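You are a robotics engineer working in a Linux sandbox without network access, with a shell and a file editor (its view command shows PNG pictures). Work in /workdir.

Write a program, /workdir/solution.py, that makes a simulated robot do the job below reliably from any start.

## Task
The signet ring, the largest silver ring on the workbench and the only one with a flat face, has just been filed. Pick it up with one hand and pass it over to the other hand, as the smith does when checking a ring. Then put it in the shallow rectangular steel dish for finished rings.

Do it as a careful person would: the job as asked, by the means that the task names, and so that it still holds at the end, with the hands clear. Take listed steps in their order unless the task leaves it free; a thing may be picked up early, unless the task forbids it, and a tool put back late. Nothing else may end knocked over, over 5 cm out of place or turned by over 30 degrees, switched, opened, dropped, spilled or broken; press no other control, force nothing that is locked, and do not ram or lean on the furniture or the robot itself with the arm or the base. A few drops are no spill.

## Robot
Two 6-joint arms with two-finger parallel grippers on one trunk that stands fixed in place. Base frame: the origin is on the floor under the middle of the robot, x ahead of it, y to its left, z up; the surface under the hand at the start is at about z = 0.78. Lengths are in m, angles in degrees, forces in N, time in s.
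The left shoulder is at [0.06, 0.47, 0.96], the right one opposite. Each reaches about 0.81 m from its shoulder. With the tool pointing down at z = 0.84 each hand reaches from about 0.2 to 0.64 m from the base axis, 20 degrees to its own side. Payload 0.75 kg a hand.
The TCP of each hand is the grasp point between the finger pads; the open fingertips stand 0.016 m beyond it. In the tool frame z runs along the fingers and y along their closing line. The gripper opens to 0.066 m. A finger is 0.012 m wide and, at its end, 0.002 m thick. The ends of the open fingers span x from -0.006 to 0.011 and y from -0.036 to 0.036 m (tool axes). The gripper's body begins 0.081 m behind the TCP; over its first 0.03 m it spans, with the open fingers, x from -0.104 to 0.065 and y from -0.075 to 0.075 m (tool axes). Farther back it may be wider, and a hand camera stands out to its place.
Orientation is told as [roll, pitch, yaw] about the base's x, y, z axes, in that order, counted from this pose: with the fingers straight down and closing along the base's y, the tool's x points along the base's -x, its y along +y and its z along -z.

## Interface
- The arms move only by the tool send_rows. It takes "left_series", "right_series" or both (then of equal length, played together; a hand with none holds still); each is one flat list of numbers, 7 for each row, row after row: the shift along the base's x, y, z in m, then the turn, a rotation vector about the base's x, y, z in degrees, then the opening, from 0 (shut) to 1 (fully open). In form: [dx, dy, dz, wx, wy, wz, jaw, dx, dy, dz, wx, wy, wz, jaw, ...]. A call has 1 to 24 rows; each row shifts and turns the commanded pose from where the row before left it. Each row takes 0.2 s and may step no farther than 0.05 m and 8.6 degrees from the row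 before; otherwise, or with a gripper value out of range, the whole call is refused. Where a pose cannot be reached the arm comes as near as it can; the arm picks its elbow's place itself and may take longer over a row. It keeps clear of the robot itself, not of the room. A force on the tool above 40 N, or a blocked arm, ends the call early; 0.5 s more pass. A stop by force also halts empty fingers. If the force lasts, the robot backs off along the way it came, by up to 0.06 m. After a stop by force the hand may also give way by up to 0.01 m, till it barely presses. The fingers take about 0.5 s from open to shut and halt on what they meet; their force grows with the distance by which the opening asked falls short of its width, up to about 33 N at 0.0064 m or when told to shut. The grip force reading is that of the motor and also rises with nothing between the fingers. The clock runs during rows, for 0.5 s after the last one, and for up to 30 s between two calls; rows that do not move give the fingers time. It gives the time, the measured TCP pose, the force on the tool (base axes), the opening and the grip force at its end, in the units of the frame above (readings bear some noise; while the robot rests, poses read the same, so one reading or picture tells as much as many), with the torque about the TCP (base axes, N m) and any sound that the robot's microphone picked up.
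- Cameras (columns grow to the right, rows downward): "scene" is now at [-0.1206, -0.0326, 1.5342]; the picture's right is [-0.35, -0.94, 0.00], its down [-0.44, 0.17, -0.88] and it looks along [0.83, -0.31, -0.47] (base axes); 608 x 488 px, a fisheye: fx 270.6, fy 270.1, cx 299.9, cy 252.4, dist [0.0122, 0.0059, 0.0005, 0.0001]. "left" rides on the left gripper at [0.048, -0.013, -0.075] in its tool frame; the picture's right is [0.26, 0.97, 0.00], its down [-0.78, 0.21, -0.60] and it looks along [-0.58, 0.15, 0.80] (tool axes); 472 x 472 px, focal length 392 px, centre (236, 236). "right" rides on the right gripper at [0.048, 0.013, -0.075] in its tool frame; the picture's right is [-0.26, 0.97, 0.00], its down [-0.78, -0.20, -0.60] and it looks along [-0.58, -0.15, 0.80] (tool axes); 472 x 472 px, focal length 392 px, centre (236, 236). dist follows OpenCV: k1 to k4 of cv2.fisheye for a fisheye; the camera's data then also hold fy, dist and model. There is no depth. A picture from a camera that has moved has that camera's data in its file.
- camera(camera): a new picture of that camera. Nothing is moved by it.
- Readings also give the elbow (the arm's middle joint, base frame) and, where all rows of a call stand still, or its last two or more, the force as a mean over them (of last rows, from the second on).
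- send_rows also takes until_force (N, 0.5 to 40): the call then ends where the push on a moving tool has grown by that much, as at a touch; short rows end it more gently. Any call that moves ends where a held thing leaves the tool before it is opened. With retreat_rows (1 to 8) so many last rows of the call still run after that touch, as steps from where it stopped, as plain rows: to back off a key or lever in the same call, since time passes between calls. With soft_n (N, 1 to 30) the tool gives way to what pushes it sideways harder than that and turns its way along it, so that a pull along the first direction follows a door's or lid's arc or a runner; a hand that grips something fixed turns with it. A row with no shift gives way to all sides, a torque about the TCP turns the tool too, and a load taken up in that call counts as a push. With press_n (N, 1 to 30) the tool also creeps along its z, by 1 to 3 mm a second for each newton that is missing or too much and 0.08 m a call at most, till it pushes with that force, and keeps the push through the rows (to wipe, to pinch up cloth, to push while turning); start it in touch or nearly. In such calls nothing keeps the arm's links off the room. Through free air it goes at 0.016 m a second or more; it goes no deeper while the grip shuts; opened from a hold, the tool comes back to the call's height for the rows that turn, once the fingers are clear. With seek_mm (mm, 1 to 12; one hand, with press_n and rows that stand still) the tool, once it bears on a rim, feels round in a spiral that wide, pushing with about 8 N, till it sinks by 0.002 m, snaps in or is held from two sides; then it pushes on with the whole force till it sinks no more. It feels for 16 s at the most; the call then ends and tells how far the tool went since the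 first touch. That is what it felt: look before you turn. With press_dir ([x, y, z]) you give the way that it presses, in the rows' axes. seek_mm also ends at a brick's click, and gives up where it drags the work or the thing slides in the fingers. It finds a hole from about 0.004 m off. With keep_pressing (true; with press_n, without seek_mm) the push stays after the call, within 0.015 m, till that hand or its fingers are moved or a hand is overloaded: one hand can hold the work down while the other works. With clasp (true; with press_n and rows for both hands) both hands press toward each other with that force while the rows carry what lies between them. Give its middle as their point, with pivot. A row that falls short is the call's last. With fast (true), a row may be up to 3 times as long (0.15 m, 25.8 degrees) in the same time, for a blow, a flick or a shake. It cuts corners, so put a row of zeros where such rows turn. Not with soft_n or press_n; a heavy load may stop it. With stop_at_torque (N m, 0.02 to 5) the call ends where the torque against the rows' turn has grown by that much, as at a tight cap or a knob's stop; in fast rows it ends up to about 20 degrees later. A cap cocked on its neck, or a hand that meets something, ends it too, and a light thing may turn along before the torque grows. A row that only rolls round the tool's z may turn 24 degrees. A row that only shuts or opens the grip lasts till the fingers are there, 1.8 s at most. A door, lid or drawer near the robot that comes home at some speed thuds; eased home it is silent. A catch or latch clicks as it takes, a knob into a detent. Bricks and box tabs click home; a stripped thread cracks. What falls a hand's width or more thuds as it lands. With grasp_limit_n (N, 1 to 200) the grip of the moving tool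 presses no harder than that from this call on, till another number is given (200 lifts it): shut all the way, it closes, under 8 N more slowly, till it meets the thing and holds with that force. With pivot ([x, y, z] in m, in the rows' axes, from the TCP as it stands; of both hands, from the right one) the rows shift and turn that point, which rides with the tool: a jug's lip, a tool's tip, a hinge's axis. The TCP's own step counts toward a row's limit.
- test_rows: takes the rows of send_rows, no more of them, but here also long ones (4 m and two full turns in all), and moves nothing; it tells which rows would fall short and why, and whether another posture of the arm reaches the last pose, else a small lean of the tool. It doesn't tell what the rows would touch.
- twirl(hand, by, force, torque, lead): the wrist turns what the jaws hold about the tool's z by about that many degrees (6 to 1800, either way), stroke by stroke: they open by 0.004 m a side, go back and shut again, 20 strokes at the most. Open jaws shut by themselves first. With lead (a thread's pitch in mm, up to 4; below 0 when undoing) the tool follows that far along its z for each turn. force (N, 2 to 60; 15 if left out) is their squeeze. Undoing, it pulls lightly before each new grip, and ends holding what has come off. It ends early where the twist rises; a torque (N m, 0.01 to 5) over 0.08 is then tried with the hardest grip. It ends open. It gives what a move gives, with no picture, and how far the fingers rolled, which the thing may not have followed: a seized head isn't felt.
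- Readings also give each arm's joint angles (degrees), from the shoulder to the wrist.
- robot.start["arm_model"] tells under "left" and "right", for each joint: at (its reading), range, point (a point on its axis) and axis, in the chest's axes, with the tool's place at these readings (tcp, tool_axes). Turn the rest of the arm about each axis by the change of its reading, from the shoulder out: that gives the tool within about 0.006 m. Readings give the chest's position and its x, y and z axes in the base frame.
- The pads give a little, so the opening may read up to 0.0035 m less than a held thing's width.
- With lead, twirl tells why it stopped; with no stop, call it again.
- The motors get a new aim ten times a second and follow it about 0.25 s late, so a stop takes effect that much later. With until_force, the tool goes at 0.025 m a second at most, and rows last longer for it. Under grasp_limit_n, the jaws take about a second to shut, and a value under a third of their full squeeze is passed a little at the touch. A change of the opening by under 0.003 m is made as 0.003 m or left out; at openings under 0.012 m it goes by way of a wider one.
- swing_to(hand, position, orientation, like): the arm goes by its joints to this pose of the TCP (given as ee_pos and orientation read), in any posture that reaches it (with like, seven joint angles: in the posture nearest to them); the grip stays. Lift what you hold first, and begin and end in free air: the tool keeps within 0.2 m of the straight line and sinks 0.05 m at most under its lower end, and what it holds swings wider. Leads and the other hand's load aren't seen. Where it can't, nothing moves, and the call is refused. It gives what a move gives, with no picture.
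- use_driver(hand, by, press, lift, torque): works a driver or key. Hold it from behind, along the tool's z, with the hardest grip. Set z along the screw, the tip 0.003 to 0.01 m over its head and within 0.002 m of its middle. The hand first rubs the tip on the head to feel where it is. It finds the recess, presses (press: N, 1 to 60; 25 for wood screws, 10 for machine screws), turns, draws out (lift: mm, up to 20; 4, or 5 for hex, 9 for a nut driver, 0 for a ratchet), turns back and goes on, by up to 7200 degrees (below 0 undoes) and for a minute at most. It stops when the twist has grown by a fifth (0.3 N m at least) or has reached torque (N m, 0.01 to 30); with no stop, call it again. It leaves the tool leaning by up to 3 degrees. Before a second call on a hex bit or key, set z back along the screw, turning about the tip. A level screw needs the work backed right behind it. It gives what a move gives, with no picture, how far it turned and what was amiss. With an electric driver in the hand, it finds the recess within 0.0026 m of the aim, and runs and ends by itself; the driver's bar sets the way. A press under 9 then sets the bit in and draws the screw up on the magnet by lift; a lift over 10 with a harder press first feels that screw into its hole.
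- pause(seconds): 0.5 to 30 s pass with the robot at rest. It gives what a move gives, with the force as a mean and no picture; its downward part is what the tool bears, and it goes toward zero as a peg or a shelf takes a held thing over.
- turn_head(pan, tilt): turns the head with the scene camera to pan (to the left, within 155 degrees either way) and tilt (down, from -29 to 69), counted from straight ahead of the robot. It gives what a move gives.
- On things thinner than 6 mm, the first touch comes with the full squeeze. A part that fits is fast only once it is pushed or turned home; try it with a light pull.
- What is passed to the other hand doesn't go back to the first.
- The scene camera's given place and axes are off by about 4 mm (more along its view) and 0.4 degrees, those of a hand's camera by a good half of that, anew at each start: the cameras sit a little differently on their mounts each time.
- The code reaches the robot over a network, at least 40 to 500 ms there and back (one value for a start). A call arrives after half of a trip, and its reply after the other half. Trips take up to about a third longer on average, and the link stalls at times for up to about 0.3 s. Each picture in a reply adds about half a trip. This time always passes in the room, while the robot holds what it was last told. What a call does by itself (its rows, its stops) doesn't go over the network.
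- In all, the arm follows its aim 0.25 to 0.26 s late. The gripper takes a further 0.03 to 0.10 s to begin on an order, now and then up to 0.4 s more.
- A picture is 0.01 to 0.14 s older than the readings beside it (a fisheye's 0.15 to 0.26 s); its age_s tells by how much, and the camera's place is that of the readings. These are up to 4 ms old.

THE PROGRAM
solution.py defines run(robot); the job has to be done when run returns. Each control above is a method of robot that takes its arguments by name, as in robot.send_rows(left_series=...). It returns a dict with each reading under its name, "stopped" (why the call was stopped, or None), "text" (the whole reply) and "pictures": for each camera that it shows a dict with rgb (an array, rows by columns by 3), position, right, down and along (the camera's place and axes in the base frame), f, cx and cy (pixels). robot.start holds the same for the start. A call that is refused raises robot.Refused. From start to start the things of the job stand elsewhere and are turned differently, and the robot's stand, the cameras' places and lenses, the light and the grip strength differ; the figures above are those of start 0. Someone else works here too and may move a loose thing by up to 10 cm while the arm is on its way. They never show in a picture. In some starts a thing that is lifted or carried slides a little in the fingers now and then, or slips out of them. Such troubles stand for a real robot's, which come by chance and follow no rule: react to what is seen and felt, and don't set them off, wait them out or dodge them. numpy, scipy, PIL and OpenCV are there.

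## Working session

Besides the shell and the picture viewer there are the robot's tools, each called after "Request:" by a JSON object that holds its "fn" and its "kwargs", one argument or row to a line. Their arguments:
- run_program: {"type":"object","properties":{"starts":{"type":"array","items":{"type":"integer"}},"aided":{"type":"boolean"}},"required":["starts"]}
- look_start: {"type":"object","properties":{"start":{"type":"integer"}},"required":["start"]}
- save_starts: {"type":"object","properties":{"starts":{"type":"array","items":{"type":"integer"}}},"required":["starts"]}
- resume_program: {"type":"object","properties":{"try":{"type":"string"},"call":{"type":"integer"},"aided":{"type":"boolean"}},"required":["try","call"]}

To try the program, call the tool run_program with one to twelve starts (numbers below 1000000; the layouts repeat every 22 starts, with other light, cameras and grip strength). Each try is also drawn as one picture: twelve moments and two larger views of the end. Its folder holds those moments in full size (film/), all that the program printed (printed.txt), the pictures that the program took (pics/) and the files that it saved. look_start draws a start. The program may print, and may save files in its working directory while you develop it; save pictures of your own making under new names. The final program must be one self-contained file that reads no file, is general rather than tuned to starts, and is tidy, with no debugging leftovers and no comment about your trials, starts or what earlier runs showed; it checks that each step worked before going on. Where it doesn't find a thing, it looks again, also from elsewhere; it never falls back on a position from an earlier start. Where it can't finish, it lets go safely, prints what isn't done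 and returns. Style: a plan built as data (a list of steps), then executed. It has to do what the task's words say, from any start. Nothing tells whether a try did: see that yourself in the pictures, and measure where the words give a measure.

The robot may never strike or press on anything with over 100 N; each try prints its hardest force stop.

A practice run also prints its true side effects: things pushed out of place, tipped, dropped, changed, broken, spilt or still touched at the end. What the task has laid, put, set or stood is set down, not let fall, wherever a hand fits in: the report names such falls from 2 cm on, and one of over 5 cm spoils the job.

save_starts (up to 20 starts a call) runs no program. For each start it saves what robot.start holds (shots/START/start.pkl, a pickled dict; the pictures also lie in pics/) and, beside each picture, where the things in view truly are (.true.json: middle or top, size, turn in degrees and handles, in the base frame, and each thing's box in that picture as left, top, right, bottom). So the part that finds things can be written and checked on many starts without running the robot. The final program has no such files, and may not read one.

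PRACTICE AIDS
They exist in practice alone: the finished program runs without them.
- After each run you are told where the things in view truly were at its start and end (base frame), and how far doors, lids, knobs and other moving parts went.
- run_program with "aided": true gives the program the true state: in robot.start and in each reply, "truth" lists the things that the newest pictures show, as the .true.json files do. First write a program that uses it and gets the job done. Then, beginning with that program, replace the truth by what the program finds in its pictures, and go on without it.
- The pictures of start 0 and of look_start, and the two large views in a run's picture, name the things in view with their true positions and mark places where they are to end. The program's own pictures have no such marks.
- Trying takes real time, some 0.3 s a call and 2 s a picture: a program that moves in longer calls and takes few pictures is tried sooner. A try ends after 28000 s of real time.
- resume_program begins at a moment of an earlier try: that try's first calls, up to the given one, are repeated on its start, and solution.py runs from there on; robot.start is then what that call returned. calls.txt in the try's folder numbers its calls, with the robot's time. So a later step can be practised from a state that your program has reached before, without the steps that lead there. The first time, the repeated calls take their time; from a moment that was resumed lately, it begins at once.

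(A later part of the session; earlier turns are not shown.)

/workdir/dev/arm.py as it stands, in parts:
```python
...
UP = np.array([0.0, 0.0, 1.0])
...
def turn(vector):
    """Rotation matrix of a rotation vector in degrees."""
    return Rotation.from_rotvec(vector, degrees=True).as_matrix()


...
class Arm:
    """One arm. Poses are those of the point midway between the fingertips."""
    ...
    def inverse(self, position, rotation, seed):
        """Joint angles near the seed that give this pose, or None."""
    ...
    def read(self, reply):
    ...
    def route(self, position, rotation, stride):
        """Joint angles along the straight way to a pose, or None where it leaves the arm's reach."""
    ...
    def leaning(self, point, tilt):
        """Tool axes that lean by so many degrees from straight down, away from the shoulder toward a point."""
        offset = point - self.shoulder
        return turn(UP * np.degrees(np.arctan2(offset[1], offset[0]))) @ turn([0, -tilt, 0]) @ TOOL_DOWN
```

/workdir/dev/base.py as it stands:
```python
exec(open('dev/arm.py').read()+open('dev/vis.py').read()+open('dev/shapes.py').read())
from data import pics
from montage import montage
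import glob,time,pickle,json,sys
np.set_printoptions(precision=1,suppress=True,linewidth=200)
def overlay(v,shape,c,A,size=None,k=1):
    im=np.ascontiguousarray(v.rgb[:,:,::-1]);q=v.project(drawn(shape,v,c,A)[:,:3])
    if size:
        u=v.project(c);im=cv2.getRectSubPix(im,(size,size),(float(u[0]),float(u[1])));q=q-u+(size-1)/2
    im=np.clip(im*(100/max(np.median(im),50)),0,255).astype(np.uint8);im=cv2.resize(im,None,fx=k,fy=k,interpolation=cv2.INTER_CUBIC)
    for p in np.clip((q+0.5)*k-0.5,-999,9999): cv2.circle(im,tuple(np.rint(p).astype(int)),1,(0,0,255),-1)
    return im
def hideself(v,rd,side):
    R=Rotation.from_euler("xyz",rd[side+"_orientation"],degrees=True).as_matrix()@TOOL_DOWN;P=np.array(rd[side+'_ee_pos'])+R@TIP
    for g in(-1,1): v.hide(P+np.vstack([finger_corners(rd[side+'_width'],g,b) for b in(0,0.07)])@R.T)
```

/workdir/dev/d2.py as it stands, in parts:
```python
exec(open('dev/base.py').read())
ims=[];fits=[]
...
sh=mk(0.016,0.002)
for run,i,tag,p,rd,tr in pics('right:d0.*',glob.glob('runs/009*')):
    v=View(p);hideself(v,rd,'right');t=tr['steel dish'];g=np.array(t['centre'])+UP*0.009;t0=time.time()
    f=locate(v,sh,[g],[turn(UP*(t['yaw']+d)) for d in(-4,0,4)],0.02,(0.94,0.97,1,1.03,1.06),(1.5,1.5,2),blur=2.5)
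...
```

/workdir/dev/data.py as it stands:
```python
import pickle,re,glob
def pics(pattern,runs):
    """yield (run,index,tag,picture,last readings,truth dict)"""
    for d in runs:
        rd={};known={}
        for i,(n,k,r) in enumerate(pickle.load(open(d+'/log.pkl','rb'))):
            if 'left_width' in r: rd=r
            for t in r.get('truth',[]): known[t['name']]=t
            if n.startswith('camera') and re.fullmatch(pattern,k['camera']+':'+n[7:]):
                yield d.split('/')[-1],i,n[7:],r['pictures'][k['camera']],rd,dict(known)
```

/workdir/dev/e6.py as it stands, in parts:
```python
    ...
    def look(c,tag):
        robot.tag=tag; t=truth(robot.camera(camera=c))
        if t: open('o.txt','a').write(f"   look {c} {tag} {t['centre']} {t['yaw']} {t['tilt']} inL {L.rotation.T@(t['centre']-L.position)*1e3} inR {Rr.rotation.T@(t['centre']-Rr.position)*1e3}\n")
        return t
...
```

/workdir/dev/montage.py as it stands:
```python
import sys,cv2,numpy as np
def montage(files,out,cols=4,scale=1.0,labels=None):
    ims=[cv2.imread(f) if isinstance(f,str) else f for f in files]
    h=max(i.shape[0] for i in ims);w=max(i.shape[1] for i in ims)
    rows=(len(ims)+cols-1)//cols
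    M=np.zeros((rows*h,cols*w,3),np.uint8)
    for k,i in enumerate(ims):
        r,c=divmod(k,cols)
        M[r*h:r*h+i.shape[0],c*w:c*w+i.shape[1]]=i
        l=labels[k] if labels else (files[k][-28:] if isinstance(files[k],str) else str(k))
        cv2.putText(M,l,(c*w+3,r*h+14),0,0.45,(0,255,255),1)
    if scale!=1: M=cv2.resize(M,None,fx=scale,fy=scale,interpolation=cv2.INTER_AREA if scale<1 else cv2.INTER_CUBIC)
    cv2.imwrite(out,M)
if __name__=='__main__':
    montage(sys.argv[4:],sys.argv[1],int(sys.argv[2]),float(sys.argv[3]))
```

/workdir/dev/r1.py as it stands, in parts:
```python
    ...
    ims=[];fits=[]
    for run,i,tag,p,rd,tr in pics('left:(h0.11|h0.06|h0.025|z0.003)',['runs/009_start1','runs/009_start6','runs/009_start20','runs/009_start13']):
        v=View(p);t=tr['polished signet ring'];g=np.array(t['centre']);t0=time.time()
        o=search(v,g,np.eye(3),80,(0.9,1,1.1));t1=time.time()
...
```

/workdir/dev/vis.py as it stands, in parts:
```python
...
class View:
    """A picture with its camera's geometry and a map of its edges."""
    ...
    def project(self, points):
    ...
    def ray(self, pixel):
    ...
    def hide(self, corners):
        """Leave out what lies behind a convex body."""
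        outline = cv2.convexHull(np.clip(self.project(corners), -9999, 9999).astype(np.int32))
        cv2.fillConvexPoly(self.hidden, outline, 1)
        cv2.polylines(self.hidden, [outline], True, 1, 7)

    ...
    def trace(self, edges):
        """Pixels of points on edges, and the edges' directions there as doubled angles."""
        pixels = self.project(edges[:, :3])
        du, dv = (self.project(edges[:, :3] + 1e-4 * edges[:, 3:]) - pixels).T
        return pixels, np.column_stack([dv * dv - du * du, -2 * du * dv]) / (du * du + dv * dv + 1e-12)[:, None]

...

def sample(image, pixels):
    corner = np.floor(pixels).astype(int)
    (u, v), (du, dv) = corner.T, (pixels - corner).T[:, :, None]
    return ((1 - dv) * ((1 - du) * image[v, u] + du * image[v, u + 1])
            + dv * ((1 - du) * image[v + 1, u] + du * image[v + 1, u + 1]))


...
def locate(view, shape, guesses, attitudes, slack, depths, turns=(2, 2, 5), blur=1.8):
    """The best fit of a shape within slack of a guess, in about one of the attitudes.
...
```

View /workdir/viz/a.png

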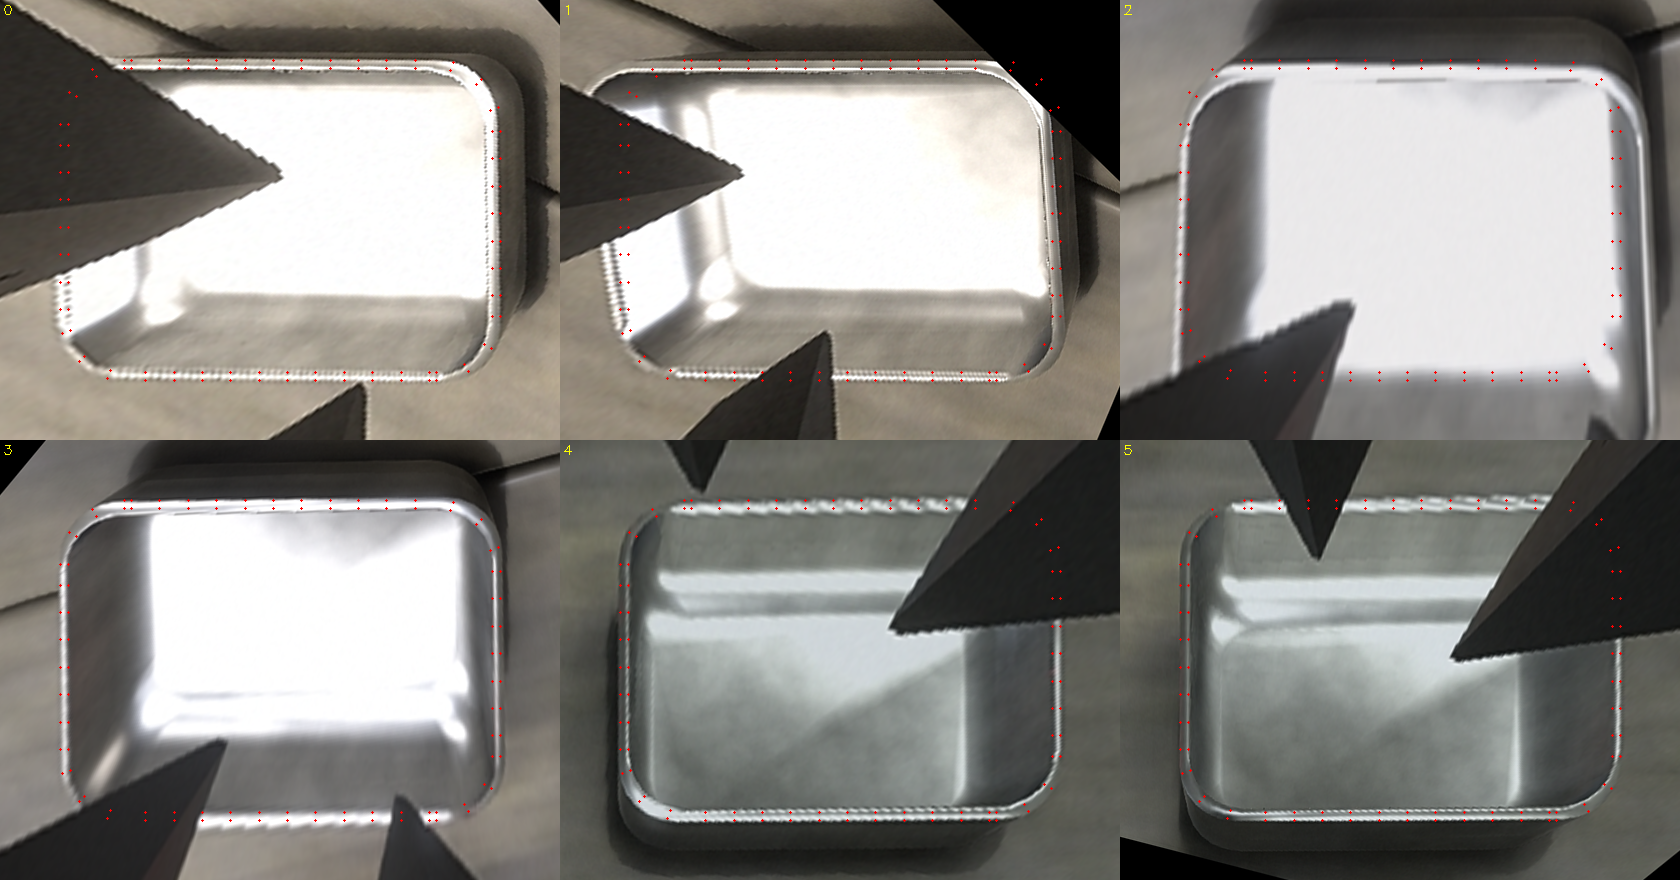

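```bash
cd /workdir && sed -i 's/^DISH_RIM = .*/DISH_RIM = np.vstack([rounded_rectangle(*DISH_SIZE, 0.016), rounded_rectangle(*(DISH_SIZE - 0.004), 0.014)])/' dev/shapes.py && cat > dev/d3.py <<'EOF'
exec(open('dev/base.py').read())
def dirs(image):
    gu, gv = cv2.Sobel(image, -1, 1, 0), cv2.Sobel(image, -1, 0, 1)
    return (gu * gu).sum(2), (gv * gv).sum(2), (gu * gv).sum(2)
def edge_map(rgb):
    image = cv2.GaussianBlur(np.log(rgb.astype(np.float32) + 25), (0, 0), 0.8)
    th=cv2.morphologyEx(image,cv2.MORPH_TOPHAT,cv2.getStructuringElement(cv2.MORPH_ELLIPSE,(K,K)))
    out=0;grain=None
    for im,w in((image,1-W),(th,W)):
        uu,vv,uv=dirs(im);power=uu+vv
        if grain is None: grain = 4 * np.median(power) + 1e-6
        weight = np.log1p(power / grain) ** 0.7 / (power + 1e-9) / 1.5
        out=out+w*np.dstack([(uu - vv) * weight, 2 * uv * weight])
    return out.astype(np.float32)
D=list(pics('right:d0.*',sorted(glob.glob('runs/009*'))))
Rg=list(pics('left:(h0.11|h0.06|h0.025|z0.003)',['runs/009_start1','runs/009_start6','runs/009_start20']))
for W,K in((0,9),(0.5,9),(0.75,9),(1,9),(0.6,13)):
    print('W',W,K);s=''
    for run,i,tag,p,rd,tr in D:
        v=View(p);hideself(v,rd,'right');t=tr['steel dish'];g=np.array(t['centre'])+UP*0.009
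        f=locate(v,dish_shape,[g],[turn(UP*(t['yaw']+d)) for d in(-6,0,6)],0.025,(0.88,0.92,0.96,1,1.04,1.08,1.12),(1.5,1.5,2),blur=2.5)
        s+=f'{f.score:.2f}{np.round((f.centre-g)*1e3).astype(int)} '
    print(s);s=''
    for run,i,tag,p,rd,tr in Rg:
        v=View(p);hideself(v,rd,'left');t=tr['polished signet ring'];g=np.array(t['centre'])
        f=locate(v,ring_shape,[g],[turn(UP*d) for d in range(0,360,15)],0.02,(0.88,0.94,1,1.06,1.12))
        v.hide(f.centre+np.array([[a,b,c] for a in(-1,1) for b in(-1,1) for c in(-.4,.4)])*0.016);v.blurred={}
        G=[g+[a,b,0] for a in(-0.04,0,.04,.08) for b in(-.04,0,.04)]
        f2=locate(v,ring_shape,G,[turn(UP*d) for d in range(0,360,45)],0.025,(0.94,1.06))
        s+=f'{f.score:.2f}/{f2.score:.2f}{np.round((f.centre-g)*1e3).astype(int)} '+('\n' if tag[0]=='z' else '')
    print(s,end='')
EOF
python dev/d3.py
```

```text
W 0 9
0.73[ 26  18 -31] 0.67[ 1  8 -3] 0.59[ 3 -3  0] 0.39[ 17  -4 -13] 0.68[6 2 8] 0.53[4 1 6] 0.56[ -1  -4 -10] 0.56[ 1 -5 -8] 
0.56/0.40[-2  6  1] 0.57/0.51[0 7 0] 0.65/0.47[ 4  6 -2] 0.72/0.77[ 3  7 -2] 
0.78/0.46[-6 11 -1] 0.76/0.39[-1 11 -4] 0.77/0.35[ 1 12 -3] 0.73/0.49[ 3 13 -4] 
0.68/0.44[-3  6  4] 0.68/0.65[-2  5  3] 0.57/0.58[-2  4  3] 0.50/0.44[2 1 0] 
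W 0.5 9
0.63[ 2  9 -4] 0.68[ 1  8 -3] 0.55[ 6 -1 -3] 0.39[ 8  3 -2] 0.69[7 3 8] 0.51[4 1 6] 0.48[ -1  -4 -10] 0.44[ 1 -4 -8] 
0.46/0.34[-1  5  1] 0.45/0.36[0 7 0] 0.52/0.36[ 2  6 -1] 0.59/0.58[ 3  7 -1] 
0.68/0.27[-6 11 -1] 0.66/0.23[-2 12 -1] 0.66/0.20[ 0 12 -2] 0.62/0.25[ 3 13 -4] 
0.53/0.38[-4  7  5] 0.51/0.51[-3  5  4] 0.46/0.44[-2  5  3] 0.41/0.46[ 2  1 -1] 
W 0.75 9
0.64[ 1  8 -4] 0.68[ 2  8 -3] 0.54[ 5 -2 -2] 0.40[ 7 -2 -4] 0.71[7 3 7] 0.52[6 2 6] 0.43[  0  -3 -10] 0.40[ 1 -4 -8] 
0.41/0.37[-1  5  1] 0.39/0.42[-1  7  1] 0.47/0.39[ 2  6 -1] 0.54/0.60[ 3  7 -1] 
0.64/0.19[-6 11  0] 0.63/0.15[-3 12 -1] 0.61/0.18[ 0 13 -2] 0.57/0.27[ 3 13 -3] 
0.46/0.38[-4  6  5] 0.45/0.47[-3  5  4] 0.40/0.39[-2  5  3] 0.36/0.42[ 2  1 -1] 
W 1 9
0.67[ 2  9 -4] 0.70[ 2  8 -3] 0.56[ 4 -2 -2] 0.36[ 9  3 -3] 0.73[7 3 7] 0.54[6 2 5] 0.40[  0  -4 -10] 0.37[ 1 -4 -8] 
0.36/0.42[-1  5  0] 0.34/0.48[-1  7  1] 0.42/0.43[1 7 0] 0.49/0.38[ 2  7 -1] 
0.60/0.16[-7 11  0] 0.59/0.16[-3 13 -1] 0.59/0.20[-1 13 -1] 0.53/0.27[ 2 13 -3] 
0.41/0.38[-4  6  5] 0.41/0.43[-3  5  4] 0.35/0.38[-2  4  4] 0.33/0.38[0 2 1] 
W 0.6 13
0.63[ 2  9 -5] 0.68[ 1  8 -3] 0.55[ 6 -1 -3] 0.38[10  4 -4] 0.70[7 3 8] 0.51[5 2 5] 0.46[  0  -4 -10] 0.42[ 1 -4 -8] 
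0.44/0.29[ 0  5 -1] 0.43/0.43[0 7 0] 0.52/0.54[ 3  6 -2] 0.58/0.49[ 3  7 -1] 
0.66/0.23[-6 11  0] 0.65/0.27[-3 12 -1] 0.65/0.18[ 0 13 -2] 0.62/0.25[ 3 13 -3] 
0.50/0.37[-4  6  5] 0.49/0.48[-3  5  4] 0.44/0.46[-2  5  3] 0.42/0.41[-1  3  1] 
```

```bash
cd /workdir && python - <<'EOF'
s=open('dev/d3.py').read()
s=s.split("for W,K in")[0]+'''
W,K=0.5,9;ims=[]
for run,i,tag,p,rd,tr in Rg:
    v=View(p);hideself(v,rd,'left');t=tr['polished signet ring'];g=np.array(t['centre'])
    f=locate(v,ring_shape,[g],[turn(UP*d) for d in range(0,360,15)],0.02,(0.88,0.94,1,1.06,1.12))
    v.hide(f.centre+np.array([[a,b,c] for a in(-1,1) for b in(-1,1) for c in(-.4,.4)])*0.016);v.blurred={}
    G=[g+[a,b,0] for a in(-0.04,0,.04,.08) for b in(-.04,0,.04)]
    f2=locate(v,ring_shape,G,[turn(UP*d) for d in range(0,360,45)],0.025,(0.94,1.06))
    ims.append(overlay(v,ring_shape,f2.centre,f2.axes));print((f2.centre-g)*1e3,np.degrees(np.arccos(f2.axes[2,2])))
montage(ims[:4]+ims[8:],'viz/a.png',4,1)
'''
open('dev/d4.py','w').write(s)
EOF
python dev/d4.py
```

```text
[88.8 21.1 23.4] 13.423647911008551
[95.7 18.  15.3] 4.022424302354345
[93.7 12.1  1.6] 5.786231355702621
[94.6  4.6 22.9] 9.911975241291662
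[ 39.1 -62.    5.4] 11.621326081882048
[111.7   8.9 -43.2] 8.916804355379703
[30.4 -1.6  5. ] 10.9213993087977
[ 97.7 -22.6  15.5] 15.131696367085043
[ 51.5 -11.9  44.7] 4.292479668694169
[46.4 -7.  38.6] 5.1240583057874005
[ 98.3 -80.1   9.9] 7.093382986580459
[ 61.2 -25.4  18.3] 4.164903203927144
```

View /workdir/viz/a.png

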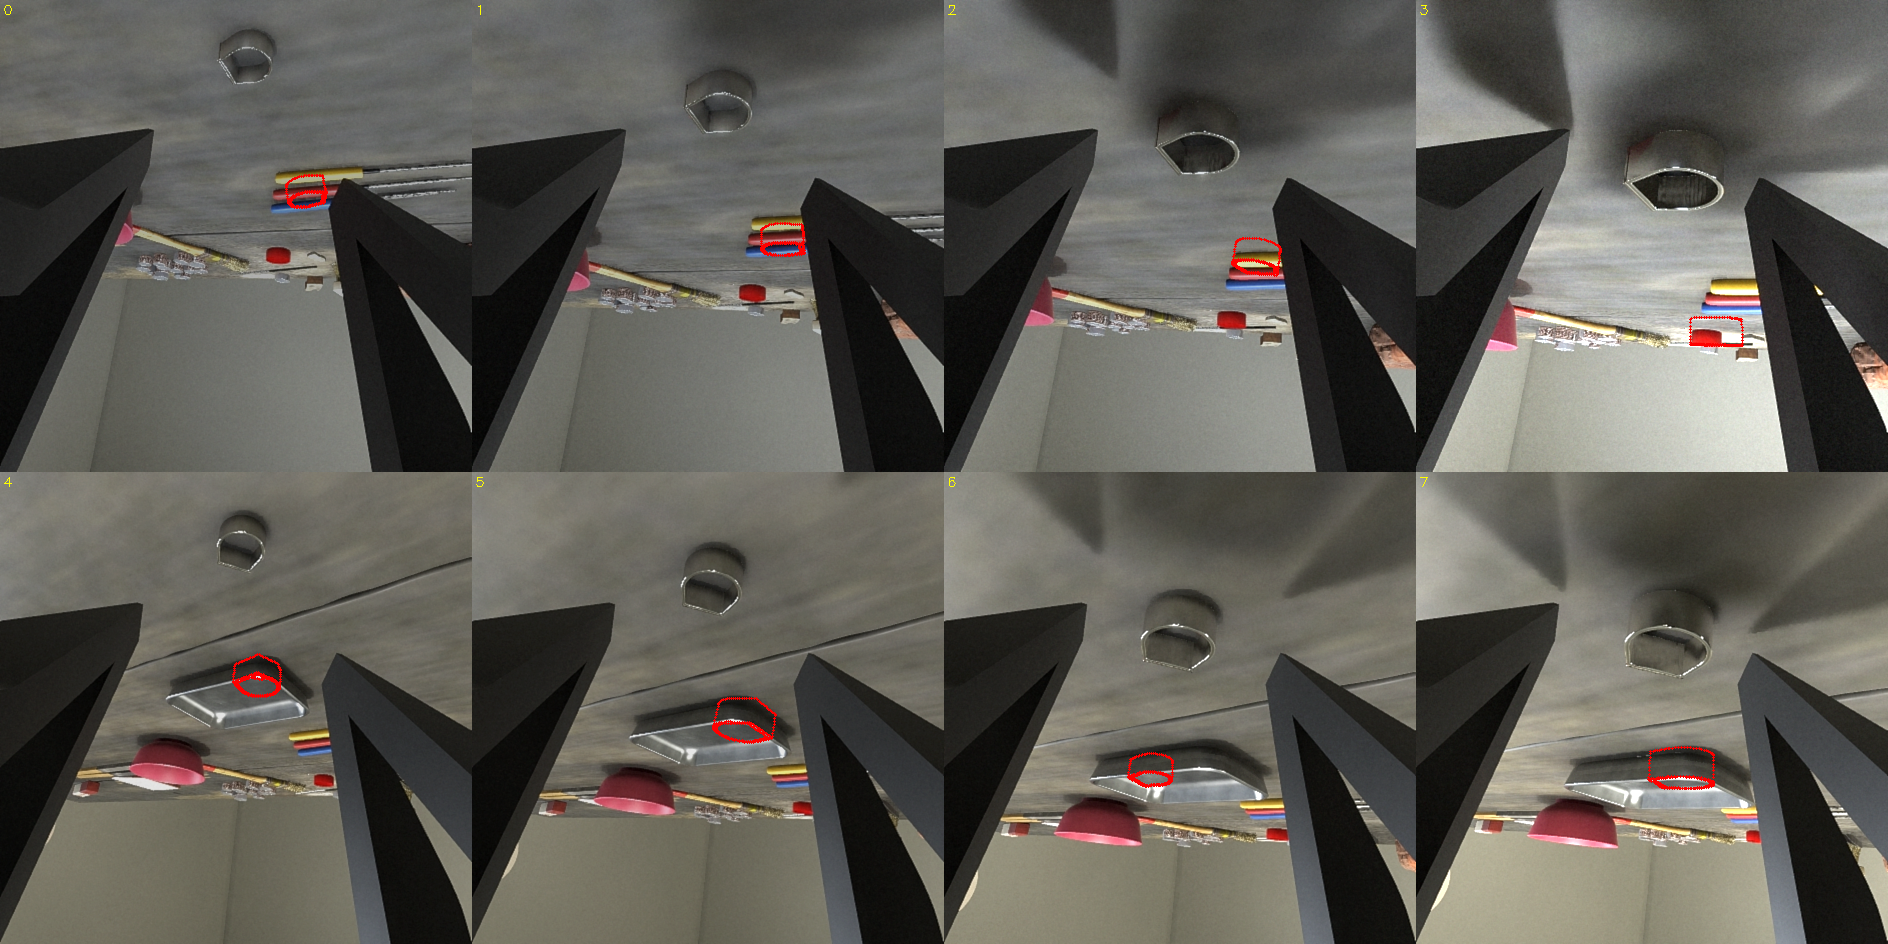

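```bash
cd /workdir && cat > dev/k2.py <<'EOF'
exec(open('dev/base.py').read())
class Fake: pass
rb=Fake();rb.start=pickle.load(open('shots/0/start.pkl','rb'))
L,R=Arm(rb,'left'),Arm(rb,'right');print(L.limits.T,R.limits.T)
def frames(th,t2,s=1,b=None):
    b=th/2 if b is None else b
    a=turn(UP*-b)@[0,1,0];f=np.cross(a,UP);t=np.radians(th)
    z=np.sin(t)*f-np.cos(t)*a; x=-np.cos(t)*f-np.sin(t)*a
    G=np.column_stack([x,np.cross(z,x),z]);T=np.column_stack([UP,np.cross(a,UP),a])
    return G,turn(-f*t2)@T
def go(a,p,A):
    path=a.route(np.array(p),A,0.02)
    if path is None: return 'NONE'
    path=np.array(path);a.joints=path[-1]
    return f'{np.round(path[-1]).astype(int)} q5min {np.abs(path[:,4]).min():.0f} step {np.abs(np.diff(path,axis=0)).max():.0f}'
def lean(a,p):
    for t in range(25,56,2):
        A=a.leaning(p,t);j=a.inverse(p,A,a.joints)
        if j is not None and j[1]<65 and j[2]>26: return t,A
for r in(0.55,0.6,0.64,0.66,0.68,0.7,0.72,0.74,0.75):
    o=lean(L,np.array([0.06+r*0.7071,0.47-r*0.7071,0.785]));print(r,o and o[0],end='; ')
print()
for H in([0.42,0,0.92],[0.47,0,0.92]):
  for P,D in(([0.45,0.1,0.785],[0.6,-0.24,0.79]),([0.66,0.1,0.785],[0.6,-0.01,0.79]),([0.48,-0.1,0.785],[0.66,-0.09,0.79])):
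    for a,s in((L,1),(R,-1)):
        a.read(rb.start);pk=np.array([0.40,0.40*s,0.92]);o=go(a,pk,a.leaning(pk,25))
    P=np.array(P);D=np.array(D);t,A=lean(L,P);G,T=frames(t,25)
    go(L,P+UP*0.05,A);print(H,t,'L>H',go(L,H,G),'| R>H',go(R,H-T[:,2]*0.09,T),go(R,H,T))
    pk=np.array([0.40,0.40,0.92]);go(L,H-G[:,2]*0.08,G);t,A=lean(R,D)
    print('     L>park',go(L,pk,L.leaning(pk,25)),'R>D',t,go(R,D-A[:,2]*0.12,A))
EOF
python dev/k2.py
```

```text
[[-175. -104.    2. -175. -105. -175.]
 [ 175.   70.  178.  175.  126.  175.]] [[-175. -104.    2. -175. -105. -175.]
 [ 175.   70.  178.  175.  126.  175.]]
0.55 25; 0.6 25; 0.64 25; 0.66 25; 0.68 25; 0.7 33; 0.72 41; 0.74 51; 0.75 None; 
[0.42, 0, 0.92] 25 L>H [ 39  38 106 135  62 -65] q5min 30 step 11 | R>H [ 33  14 116  98  40  57] q5min 35 step 8 [ 41  27 102 105  34  55] q5min 34 step 3
     L>park [ 12 -11 131   0  35   0] q5min 35 step 9 R>D 25 [23 23 90  0 42  0] q5min 34 step 9
[0.42, 0, 0.92] 35 L>H [ 41  37 109 143  61 -70] q5min 30 step 12 | R>H [ 36  11 120 107  34  53] q5min 34 step 9 [ 43  26 105 114  29  50] q5min 29 step 3
     L>park [ 12 -11 131   0  35   0] q5min 34 step 10 R>D 35 [40 39 69  0 38  0] q5min 29 step 7
[0.42, 0, 0.92] 35 L>H [ 41  37 109 143  61 -70] q5min 27 step 14 | R>H [ 36  11 120 107  34  53] q5min 34 step 9 [ 43  26 105 114  29  50] q5min 29 step 3
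     L>park [ 12 -11 131   0  35   0] q5min 34 step 10 R>D 35 [32 39 68  0 38  0] q5min 29 step 9
[0.47, 0, 0.92] 25 L>H [ 35  42  95 129  60 -58] q5min 31 step 10 | R>H [ 29  20 106  91  42  63] q5min 35 step 6 [37 33 92 95 36 65] q5min 36 step 3
     L>park [ 12 -11 131   0  35   0] q5min 35 step 9 R>D 25 [23 23 90  0 42  0] q5min 36 step 7
[0.47, 0, 0.92] 35 L>H [ 37  41  98 137  58 -63] q5min 33 step 11 | R>H [ 32  17 110  98  36  60] q5min 35 step 7 [ 39  32  95 102  31  61] q5min 31 step 3
     L>park [ 12 -11 131   0  35   0] q5min 35 step 9 R>D 35 [40 39 69  0 38  0] q5min 31 step 6
[0.47, 0, 0.92] 35 L>H [ 37  41  98 137  58 -63] q5min 29 step 12 | R>H [ 32  17 110  98  36  60] q5min 35 step 7 [ 39  32  95 102  31  61] q5min 31 step 3
     L>park [ 12 -11 131   0  35   0] q5min 35 step 9 R>D 35 [32 39 68  0 38  0] q5min 31 step 7
```

```bash
cd /workdir && python - <<'EOF'
s=open('dev/vis.py').read()
old=s[s.index('def edge_map'):s.index('def sample')]
new='''def edge_map(rgb):
    """Edge direction at each pixel as a doubled angle, so that polarity does not count.

    Strong edges saturate, and those of thin bright lines, such as polished rims, count twice.
    """
    image = cv2.GaussianBlur(np.log(rgb.astype(np.float32) + 25), (0, 0), 0.8)
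    lines = cv2.morphologyEx(image, cv2.MORPH_TOPHAT, cv2.getStructuringElement(cv2.MORPH_ELLIPSE, (9, 9)))
    total, grain = 0, None
    for layer in (image, lines):
        gu, gv = cv2.Sobel(layer, -1, 1, 0), cv2.Sobel(layer, -1, 0, 1)
        uu, vv, uv = (gu * gu).sum(2), (gv * gv).sum(2), (gu * gv).sum(2)
        grain = grain or 4 * np.median(uu + vv) + 1e-6
        weight = np.log1p((uu + vv) / grain) ** 0.7 / (uu + vv + 1e-9) / 2.5
        total = total + np.dstack([(uu - vv) * weight, 2 * uv * weight])
    return total.astype(np.float32)


'''
s=s.replace(old,new)
s=s.replace('''        """Pixels of points on edges, and the edges' directions there as doubled angles."""''','''        """Pixels of points on edges, and their doubled angles less the mean, so that mere stripes match nothing."""''')
s=s.replace('''        return pixels, np.column_stack([dv * dv - du * du, -2 * du * dv]) / (du * du + dv * dv + 1e-12)[:, None]''','''        directions = np.column_stack([dv * dv - du * du, -2 * du * dv]) / (du * du + dv * dv + 1e-12)[:, None]
        return pixels, directions - directions.mean(0)''')
open('dev/vis.py','w').write(s)
EOF
cat > dev/s1.py <<'EOF'
exec(open('dev/base.py').read())
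TABLE=0.78
def scenes():
    for s in range(40):
        st=pickle.load(open(f'shots/{s}/start.pkl','rb'));d=json.load(open(glob.glob(f'shots/{s}/pics/*scene.true.json')[0]))
        d=d if isinstance(d,list) else d['things']
        yield str(s),st['pictures']['scene'],{t['name']:t for t in d if 'box' in t}
    for run,i,tag,p,rd,tr in pics('scene:park',sorted(glob.glob('runs/009*'))): yield run,p,tr
def spots(view,cell=0.0025):
    xs,ys=np.arange(0.28,0.84,cell),np.arange(-0.4,0.4,cell)
    grid=np.dstack([*np.meshgrid(xs,ys,indexing='ij'),np.full((len(xs),len(ys)),TABLE+0.005)])
    top=cv2.remap(np.log(view.rgb.astype(np.float32)+10),view.project(grid).astype(np.float32),None,cv2.INTER_CUBIC)
    smooth=cv2.GaussianBlur(top.mean(2),(0,0),SG/cell)
    aa,bb,ab=(cv2.Sobel(smooth,-1,*o) for o in((2,0),(0,2),(1,1)))
    hollow=(aa+bb)/2-np.hypot((aa-bb)/2,ab)
    fine=cv2.GaussianBlur(top,(0,0),1.5)
    rr=np.hypot(*np.mgrid[-14:15,-14:15]);ann=((rr>=9)&(rr<=13)).astype(np.float32);ann/=ann.sum()
    clutter=np.sqrt(np.maximum(cv2.filter2D(fine**2,-1,ann)-cv2.filter2D(fine,-1,ann)**2,0).mean(2))
    score=hollow/(clutter+CL)
    score[(grid[...,0]<0.32)|(grid[...,0]>0.78)|(np.abs(grid[...,1])>0.34)]=0
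    pk=(score==cv2.dilate(score,np.ones((13,13))))&(score>0)
    order=np.argsort(-score[pk])
    return grid[pk][order],score[pk][order],top
if __name__=='__main__':
  S=[(n,View(p),tr) for n,p,tr in scenes()]
  for SG,CL in((0.005,0.05),(0.007,0.05),(0.009,0.05),(0.007,0.1),(0.007,0.02)):
    out=[];ims=[]
    for n,v,tr in S:
        if 'polished signet ring' not in tr: continue
        g=np.array(tr['polished signet ring']['centre']);P,sc,top=spots(v);k=np.nonzero(np.linalg.norm(P-g,axis=1)<0.02)[0]
        out.append(f"{n}:{k[0] if len(k) else 'x'}"+(f"({sc[0]/sc[1]:.1f})" if len(k) and k[0]==0 else ''))
    print(SG,CL,' '.join(out))
  out=[]
  for n,v,tr in S:
    if 'steel dish' not in tr: continue
    t=tr['steel dish'];g=np.array(t['centre'])+UP*0.009;t0=time.time()
    G=[np.array([x,y,TABLE+0.018]) for x in np.arange(0.4,0.75,0.1) for y in np.arange(-0.3,0.31,0.1)]
    f=locate(v,dish_shape,G,[turn(UP*a) for a in range(0,180,10)],0.055,(1,),(0,0,3),blur=1.0)
    v.hide(g+np.array([[a,b,0] for a in(-1,1) for b in(-1,1)])*0.05);v.blurred={}
    f2=locate(v,dish_shape,G,[turn(UP*a) for a in range(0,180,10)],0.055,(1,),(0,0,3),blur=1.0)
    u=v.ray(v.project(f.centre));c=v.position+u*(g[2]-v.position[2])/u[2]
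    out.append(f"{n}:{f.score:.2f}/{f2.score:.2f}{np.round((c-g)[:2]*1e3).astype(int)}")
  print(' '.join(out),time.time()-t0)
EOF
python dev/s1.py
```

```text
0.005 0.05 0:0(1.9) 7:0(1.5) 12:0(2.3) 15:0(2.9) 22:3 009_start1:0(3.0) 009_start13:0(1.0) 009_start20:0(1.9) 009_start6:0(1.0)
0.007 0.05 0:0(1.6) 7:0(1.2) 12:0(1.7) 15:0(2.3) 22:4 009_start1:0(3.3) 009_start13:0(1.1) 009_start20:0(1.4) 009_start6:0(1.5)
0.009 0.05 0:0(1.6) 7:0(1.3) 12:0(1.3) 15:0(2.1) 22:2 009_start1:0(3.4) 009_start13:0(1.2) 009_start20:0(1.5) 009_start6:0(2.6)
0.007 0.1 0:0(1.3) 7:0(1.1) 12:0(1.4) 15:0(2.2) 22:5 009_start1:0(2.6) 009_start13:0(1.1) 009_start20:0(1.4) 009_start6:0(1.4)
0.007 0.02 0:0(1.9) 7:0(1.9) 12:0(1.9) 15:0(2.5) 22:0(1.1) 009_start1:0(3.7) 009_start13:0(1.2) 009_start20:0(1.4) 009_start6:0(1.8)
0:1.13/1.13[ 12 213] 1:0.94/0.94[ 81 383] 2:0.86/0.86[129 248] 3:0.96/0.96[-13 217] 4:0.92/0.96[ 35 -72] 5:0.85/0.85[139 426] 6:0.74/0.74[ 38 390] 7:0.64/0.63[   1 -124] 8:1.05/1.05[-72 294] 9:0.94/0.94[ 153 -127] 10:0.91/0.91[ 38 177] 11:0.65/0.65[  51 -249] 12:1.05/1.02[  0 -76] 13:0.96/0.96[ 143 -226] 14:1.02/1.02[172 370] 15:1.05/1.01[-11   6] 16:0.94/0.85[ 91 -31] 17:1.01/0.83[-8  5] 18:0.94/0.95[190 -45] 19:1.28/1.02[ 16 -97] 20:0.74/0.74[  43 -252] 21:0.93/0.86[ -6 -87] 22:0.98/0.89[8 2] 23:0.98/0.98[ 24 343] 24:0.98/0.98[ -4 334] 25:0.99/0.99[ 104 -161] 26:1.08/1.00[ 79 -98] 27:0.95/0.95[ 66 346] 28:0.72/0.72[153 -88] 29:0.85/0.85[ 82 196] 30:0.86/0.80[-27 -81] 31:0.67/0.70[ 152 -132] 32:0.81/0.75[-14  11] 33:1.10/1.10[  93 -136] 34:1.19/1.17[ 27 -44] 35:0.67/0.67[   1 -184] 36:0.83/0.83[184 -18] 37:0.87/0.81[-6 13] 38:1.06/1.04[79 65] 39:0.79/0.68[1 4] 009_start1:1.02/0.76[-3 -2] 009_start13:0.89/0.81[-3 -5] 009_start20:0.79/0.65[-2  7] 009_start6:0.64/0.74[13  0] 1.299311637878418
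```

```bash
cd /workdir && cat > dev/s2.py <<'EOF'
exec(open('dev/s1.py').read().split("if __name__")[0])
SG,CL=0.007,0.02;ims=[];lab=[]
for n,p,tr in scenes():
    if n in('0','15','17','22','32','37','39','12') or n[0:3]=='009':
        P,sc,top=spots(View(p));ims.append(cv2.resize(np.clip((np.exp(top)-10)[::-1,::-1,::-1]*1.3,0,255).astype(np.uint8),None,fx=1.4,fy=1.4));lab.append(n)
montage(ims,'viz/a.png',4,1,lab)
EOF
python dev/s2.py
```

```text
(no output)
```

View /workdir/viz/a.png

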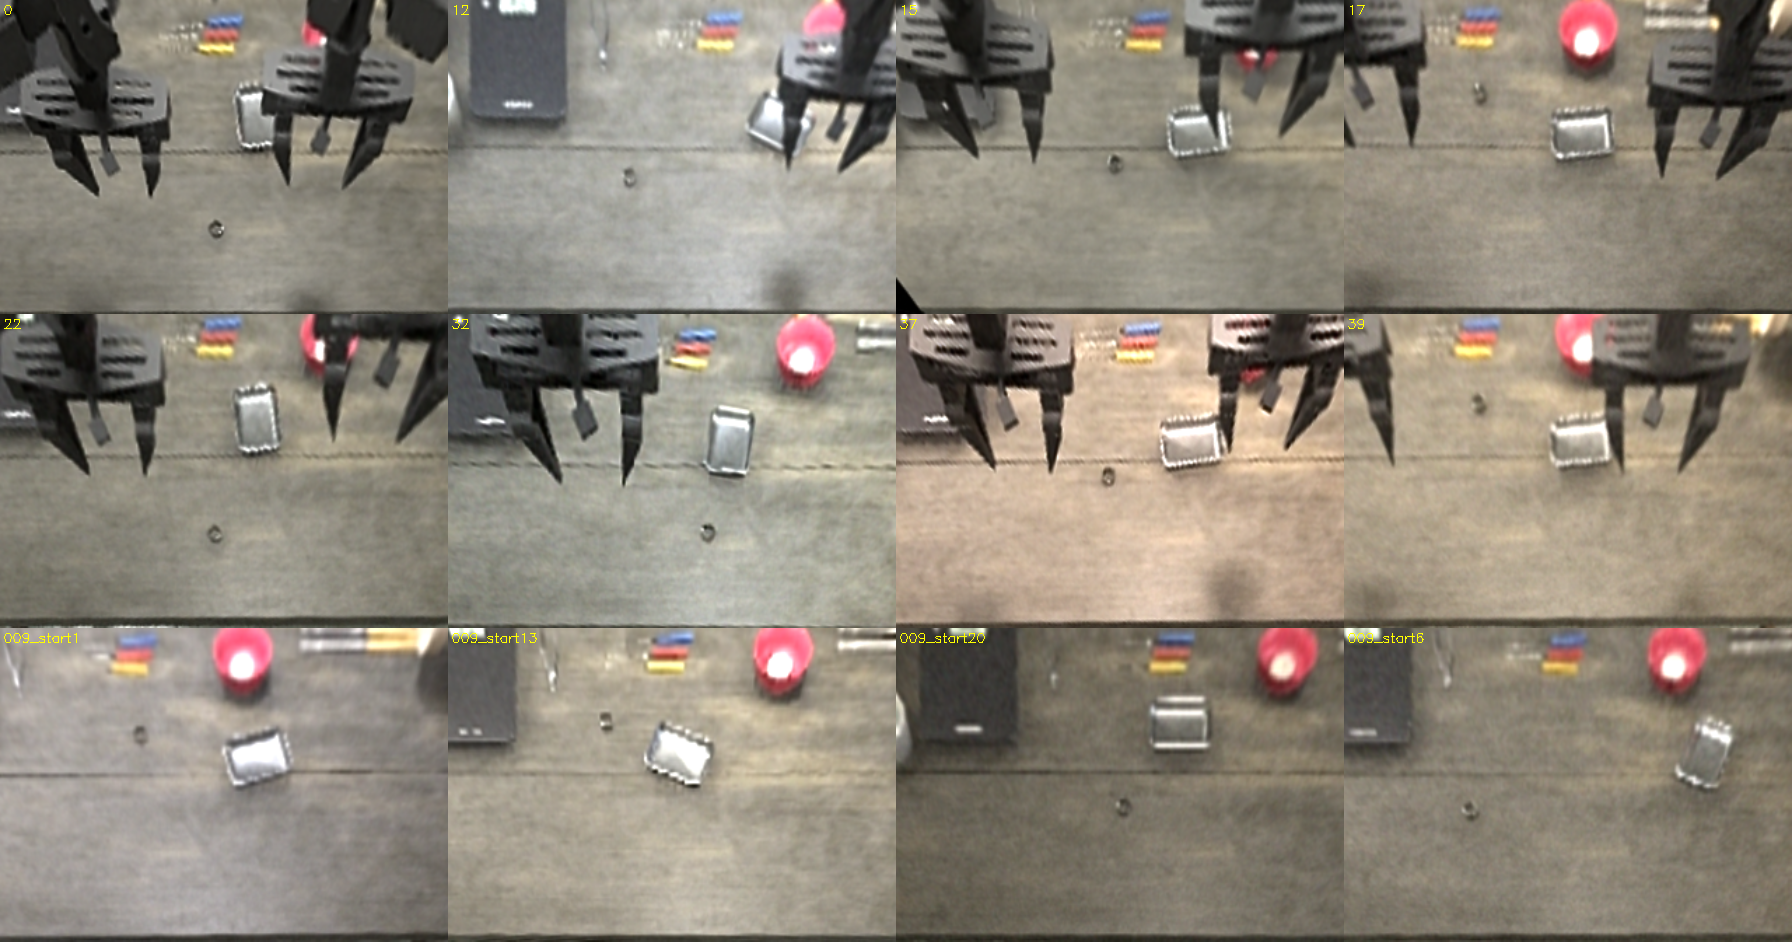

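```bash
cd /workdir && cat > dev/bench.py <<'EOF'


# ---------------------------------------------------------------- the bench from above

class BenchMap:
    """The scene picture redrawn as a plan of the bench, to tell where the hands' cameras should look."""

    CELL = 0.0025

    def __init__(self, view, height):
        xs, ys = np.arange(0.25, 0.88, self.CELL), np.arange(-0.45, 0.45, self.CELL)
        self.points = np.dstack([*np.meshgrid(xs, ys, indexing="ij"), np.full((len(xs), len(ys)), height)])
        pixels = view.project(self.points).astype(np.float32)
        self.image = cv2.remap(np.log(view.rgb.astype(np.float32) + 10), pixels, None, cv2.INTER_CUBIC)

    def peaks(self, score, apart):
        """Cells of the score's peaks in front of the robot, best first."""
        x, y = self.points[..., 0], self.points[..., 1]
        highest = score == cv2.dilate(score, np.ones((2 * int(apart / self.CELL) + 1,) * 2))
        cells = np.argwhere(highest & (x > 0.32) & (x < 0.8) & (np.abs(y) < 0.37))
        return sorted(map(tuple, cells), key=lambda cell: -score[cell])

    def ring_spots(self):
        """Ring-sized dark spots on plain ground."""
        smooth = cv2.GaussianBlur(self.image.mean(2), (0, 0), 0.007 / self.CELL)
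        aa, bb, ab = (cv2.Sobel(smooth, -1, *order) for order in ((2, 0), (0, 2), (1, 1)))
        hollow = (aa + bb) / 2 - np.hypot((aa - bb) / 2, ab)
        around = np.abs(np.hypot(*np.mgrid[-14:15, -14:15]) - 11) <= 2
        fine = cv2.GaussianBlur(self.image, (0, 0), 1.5)
        mean, square = (cv2.filter2D(layer, -1, around / around.sum()) for layer in (fine, fine ** 2))
        clutter = np.sqrt(np.maximum(square - mean ** 2, 0).mean(2))
        return [self.points[cell] for cell in self.peaks(hollow / (clutter + 0.02), 0.015)]

    def dish_spots(self):
        """Dish-sized rectangles with colourless glints along all four sides."""
        white = self.image.min(2) - 0.5 * np.ptp(self.image - np.median(self.image, axis=(0, 1)), axis=2)
        glints = np.tanh(cv2.morphologyEx(white, cv2.MORPH_TOPHAT, np.ones((7, 7))) / 0.4)
        offsets, half = np.dstack(np.mgrid[-36:37, -36:37]) * self.CELL, DISH_SIZE / 2
        scores = []
        for yaw in range(0, 180, 10):
            local = offsets @ turn(UP * yaw)[:2, :2]
            beyond = (np.abs(local) - half).max(2)
            rim = (beyond > -0.008) & (beyond < 0.002)
            masks = [rim & (sign * local[..., n] > half[n] - 0.008) for n in (0, 1) for sign in (-1, 1)]
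            masks.append((beyond > 0.008) & (beyond < 0.02))
            *sides, surround = (cv2.filter2D(glints, -1, mask / mask.sum()) for mask in masks)
            scores.append(np.min(sides, axis=0) + np.mean(sides, axis=0) - 2 * surround)
        self.dbg=np.max(scores,axis=0)
        return [self.points[cell] for cell in self.peaks(np.max(scores, axis=0), 0.05)]
EOF
cat > dev/s3.py <<'EOF'
exec(open('dev/s1.py').read().split("if __name__")[0]+open('dev/bench.py').read())
out=[]
for n,p,tr in scenes():
    if 'steel dish' not in tr: continue
    g=np.array(tr['steel dish']['centre'])+UP*0.009;t0=time.time()
    m=BenchMap(View(p),0.798);P=np.array(m.dish_spots());sc=[m.dbg[c] for c in m.peaks(m.dbg,0.05)]
    k=np.nonzero(np.linalg.norm(P-g,axis=1)<0.03)[0]
    out.append(f"{n}:{k[0] if len(k) else 'x'}"+(f"({sc[0]:.2f}/{sc[1]:.2f}{np.round((P[0]-g)[:2]*1e3).astype(int)})" if len(k) and k[0]==0 else ''))
print(' '.join(out),time.time()-t0)
EOF
python dev/s3.py
```

```text
0:2 1:0(0.40/0.25[ 6 -1]) 2:0(0.37/0.26[-14 -11]) 3:3 4:1 5:0(0.41/0.29[6 4]) 6:x 7:1 8:1 9:0(0.34/0.34[  6 -22]) 10:0(0.49/0.41[2 4]) 11:0(0.38/0.35[1 7]) 12:x 13:2 14:1 15:0(0.52/0.40[-6 -3]) 16:0(0.36/0.31[-20  10]) 17:0(0.42/0.25[3 8]) 18:2 19:1 20:0(0.38/0.32[ 3 -1]) 21:1 22:0(0.37/0.35[11  7]) 23:0(0.33/0.32[ 8 -1]) 24:0(0.41/0.37[8 1]) 25:1 26:0(0.53/0.30[4 4]) 27:4 28:0(0.34/0.28[-5 -7]) 29:4 30:x 31:3 32:2 33:0(0.39/0.35[-4  4]) 34:0(0.49/0.38[ -3 -13]) 35:0(0.31/0.27[14  5]) 36:0(0.52/0.51[-11   3]) 37:0(0.54/0.43[7 7]) 38:x 39:0(0.41/0.33[10  8]) 009_start1:0(0.36/0.16[13  4]) 009_start13:0(0.34/0.20[9 2]) 009_start20:0(0.44/0.38[8 7]) 009_start6:0(0.38/0.17[5 3]) 0.5664441585540771
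```

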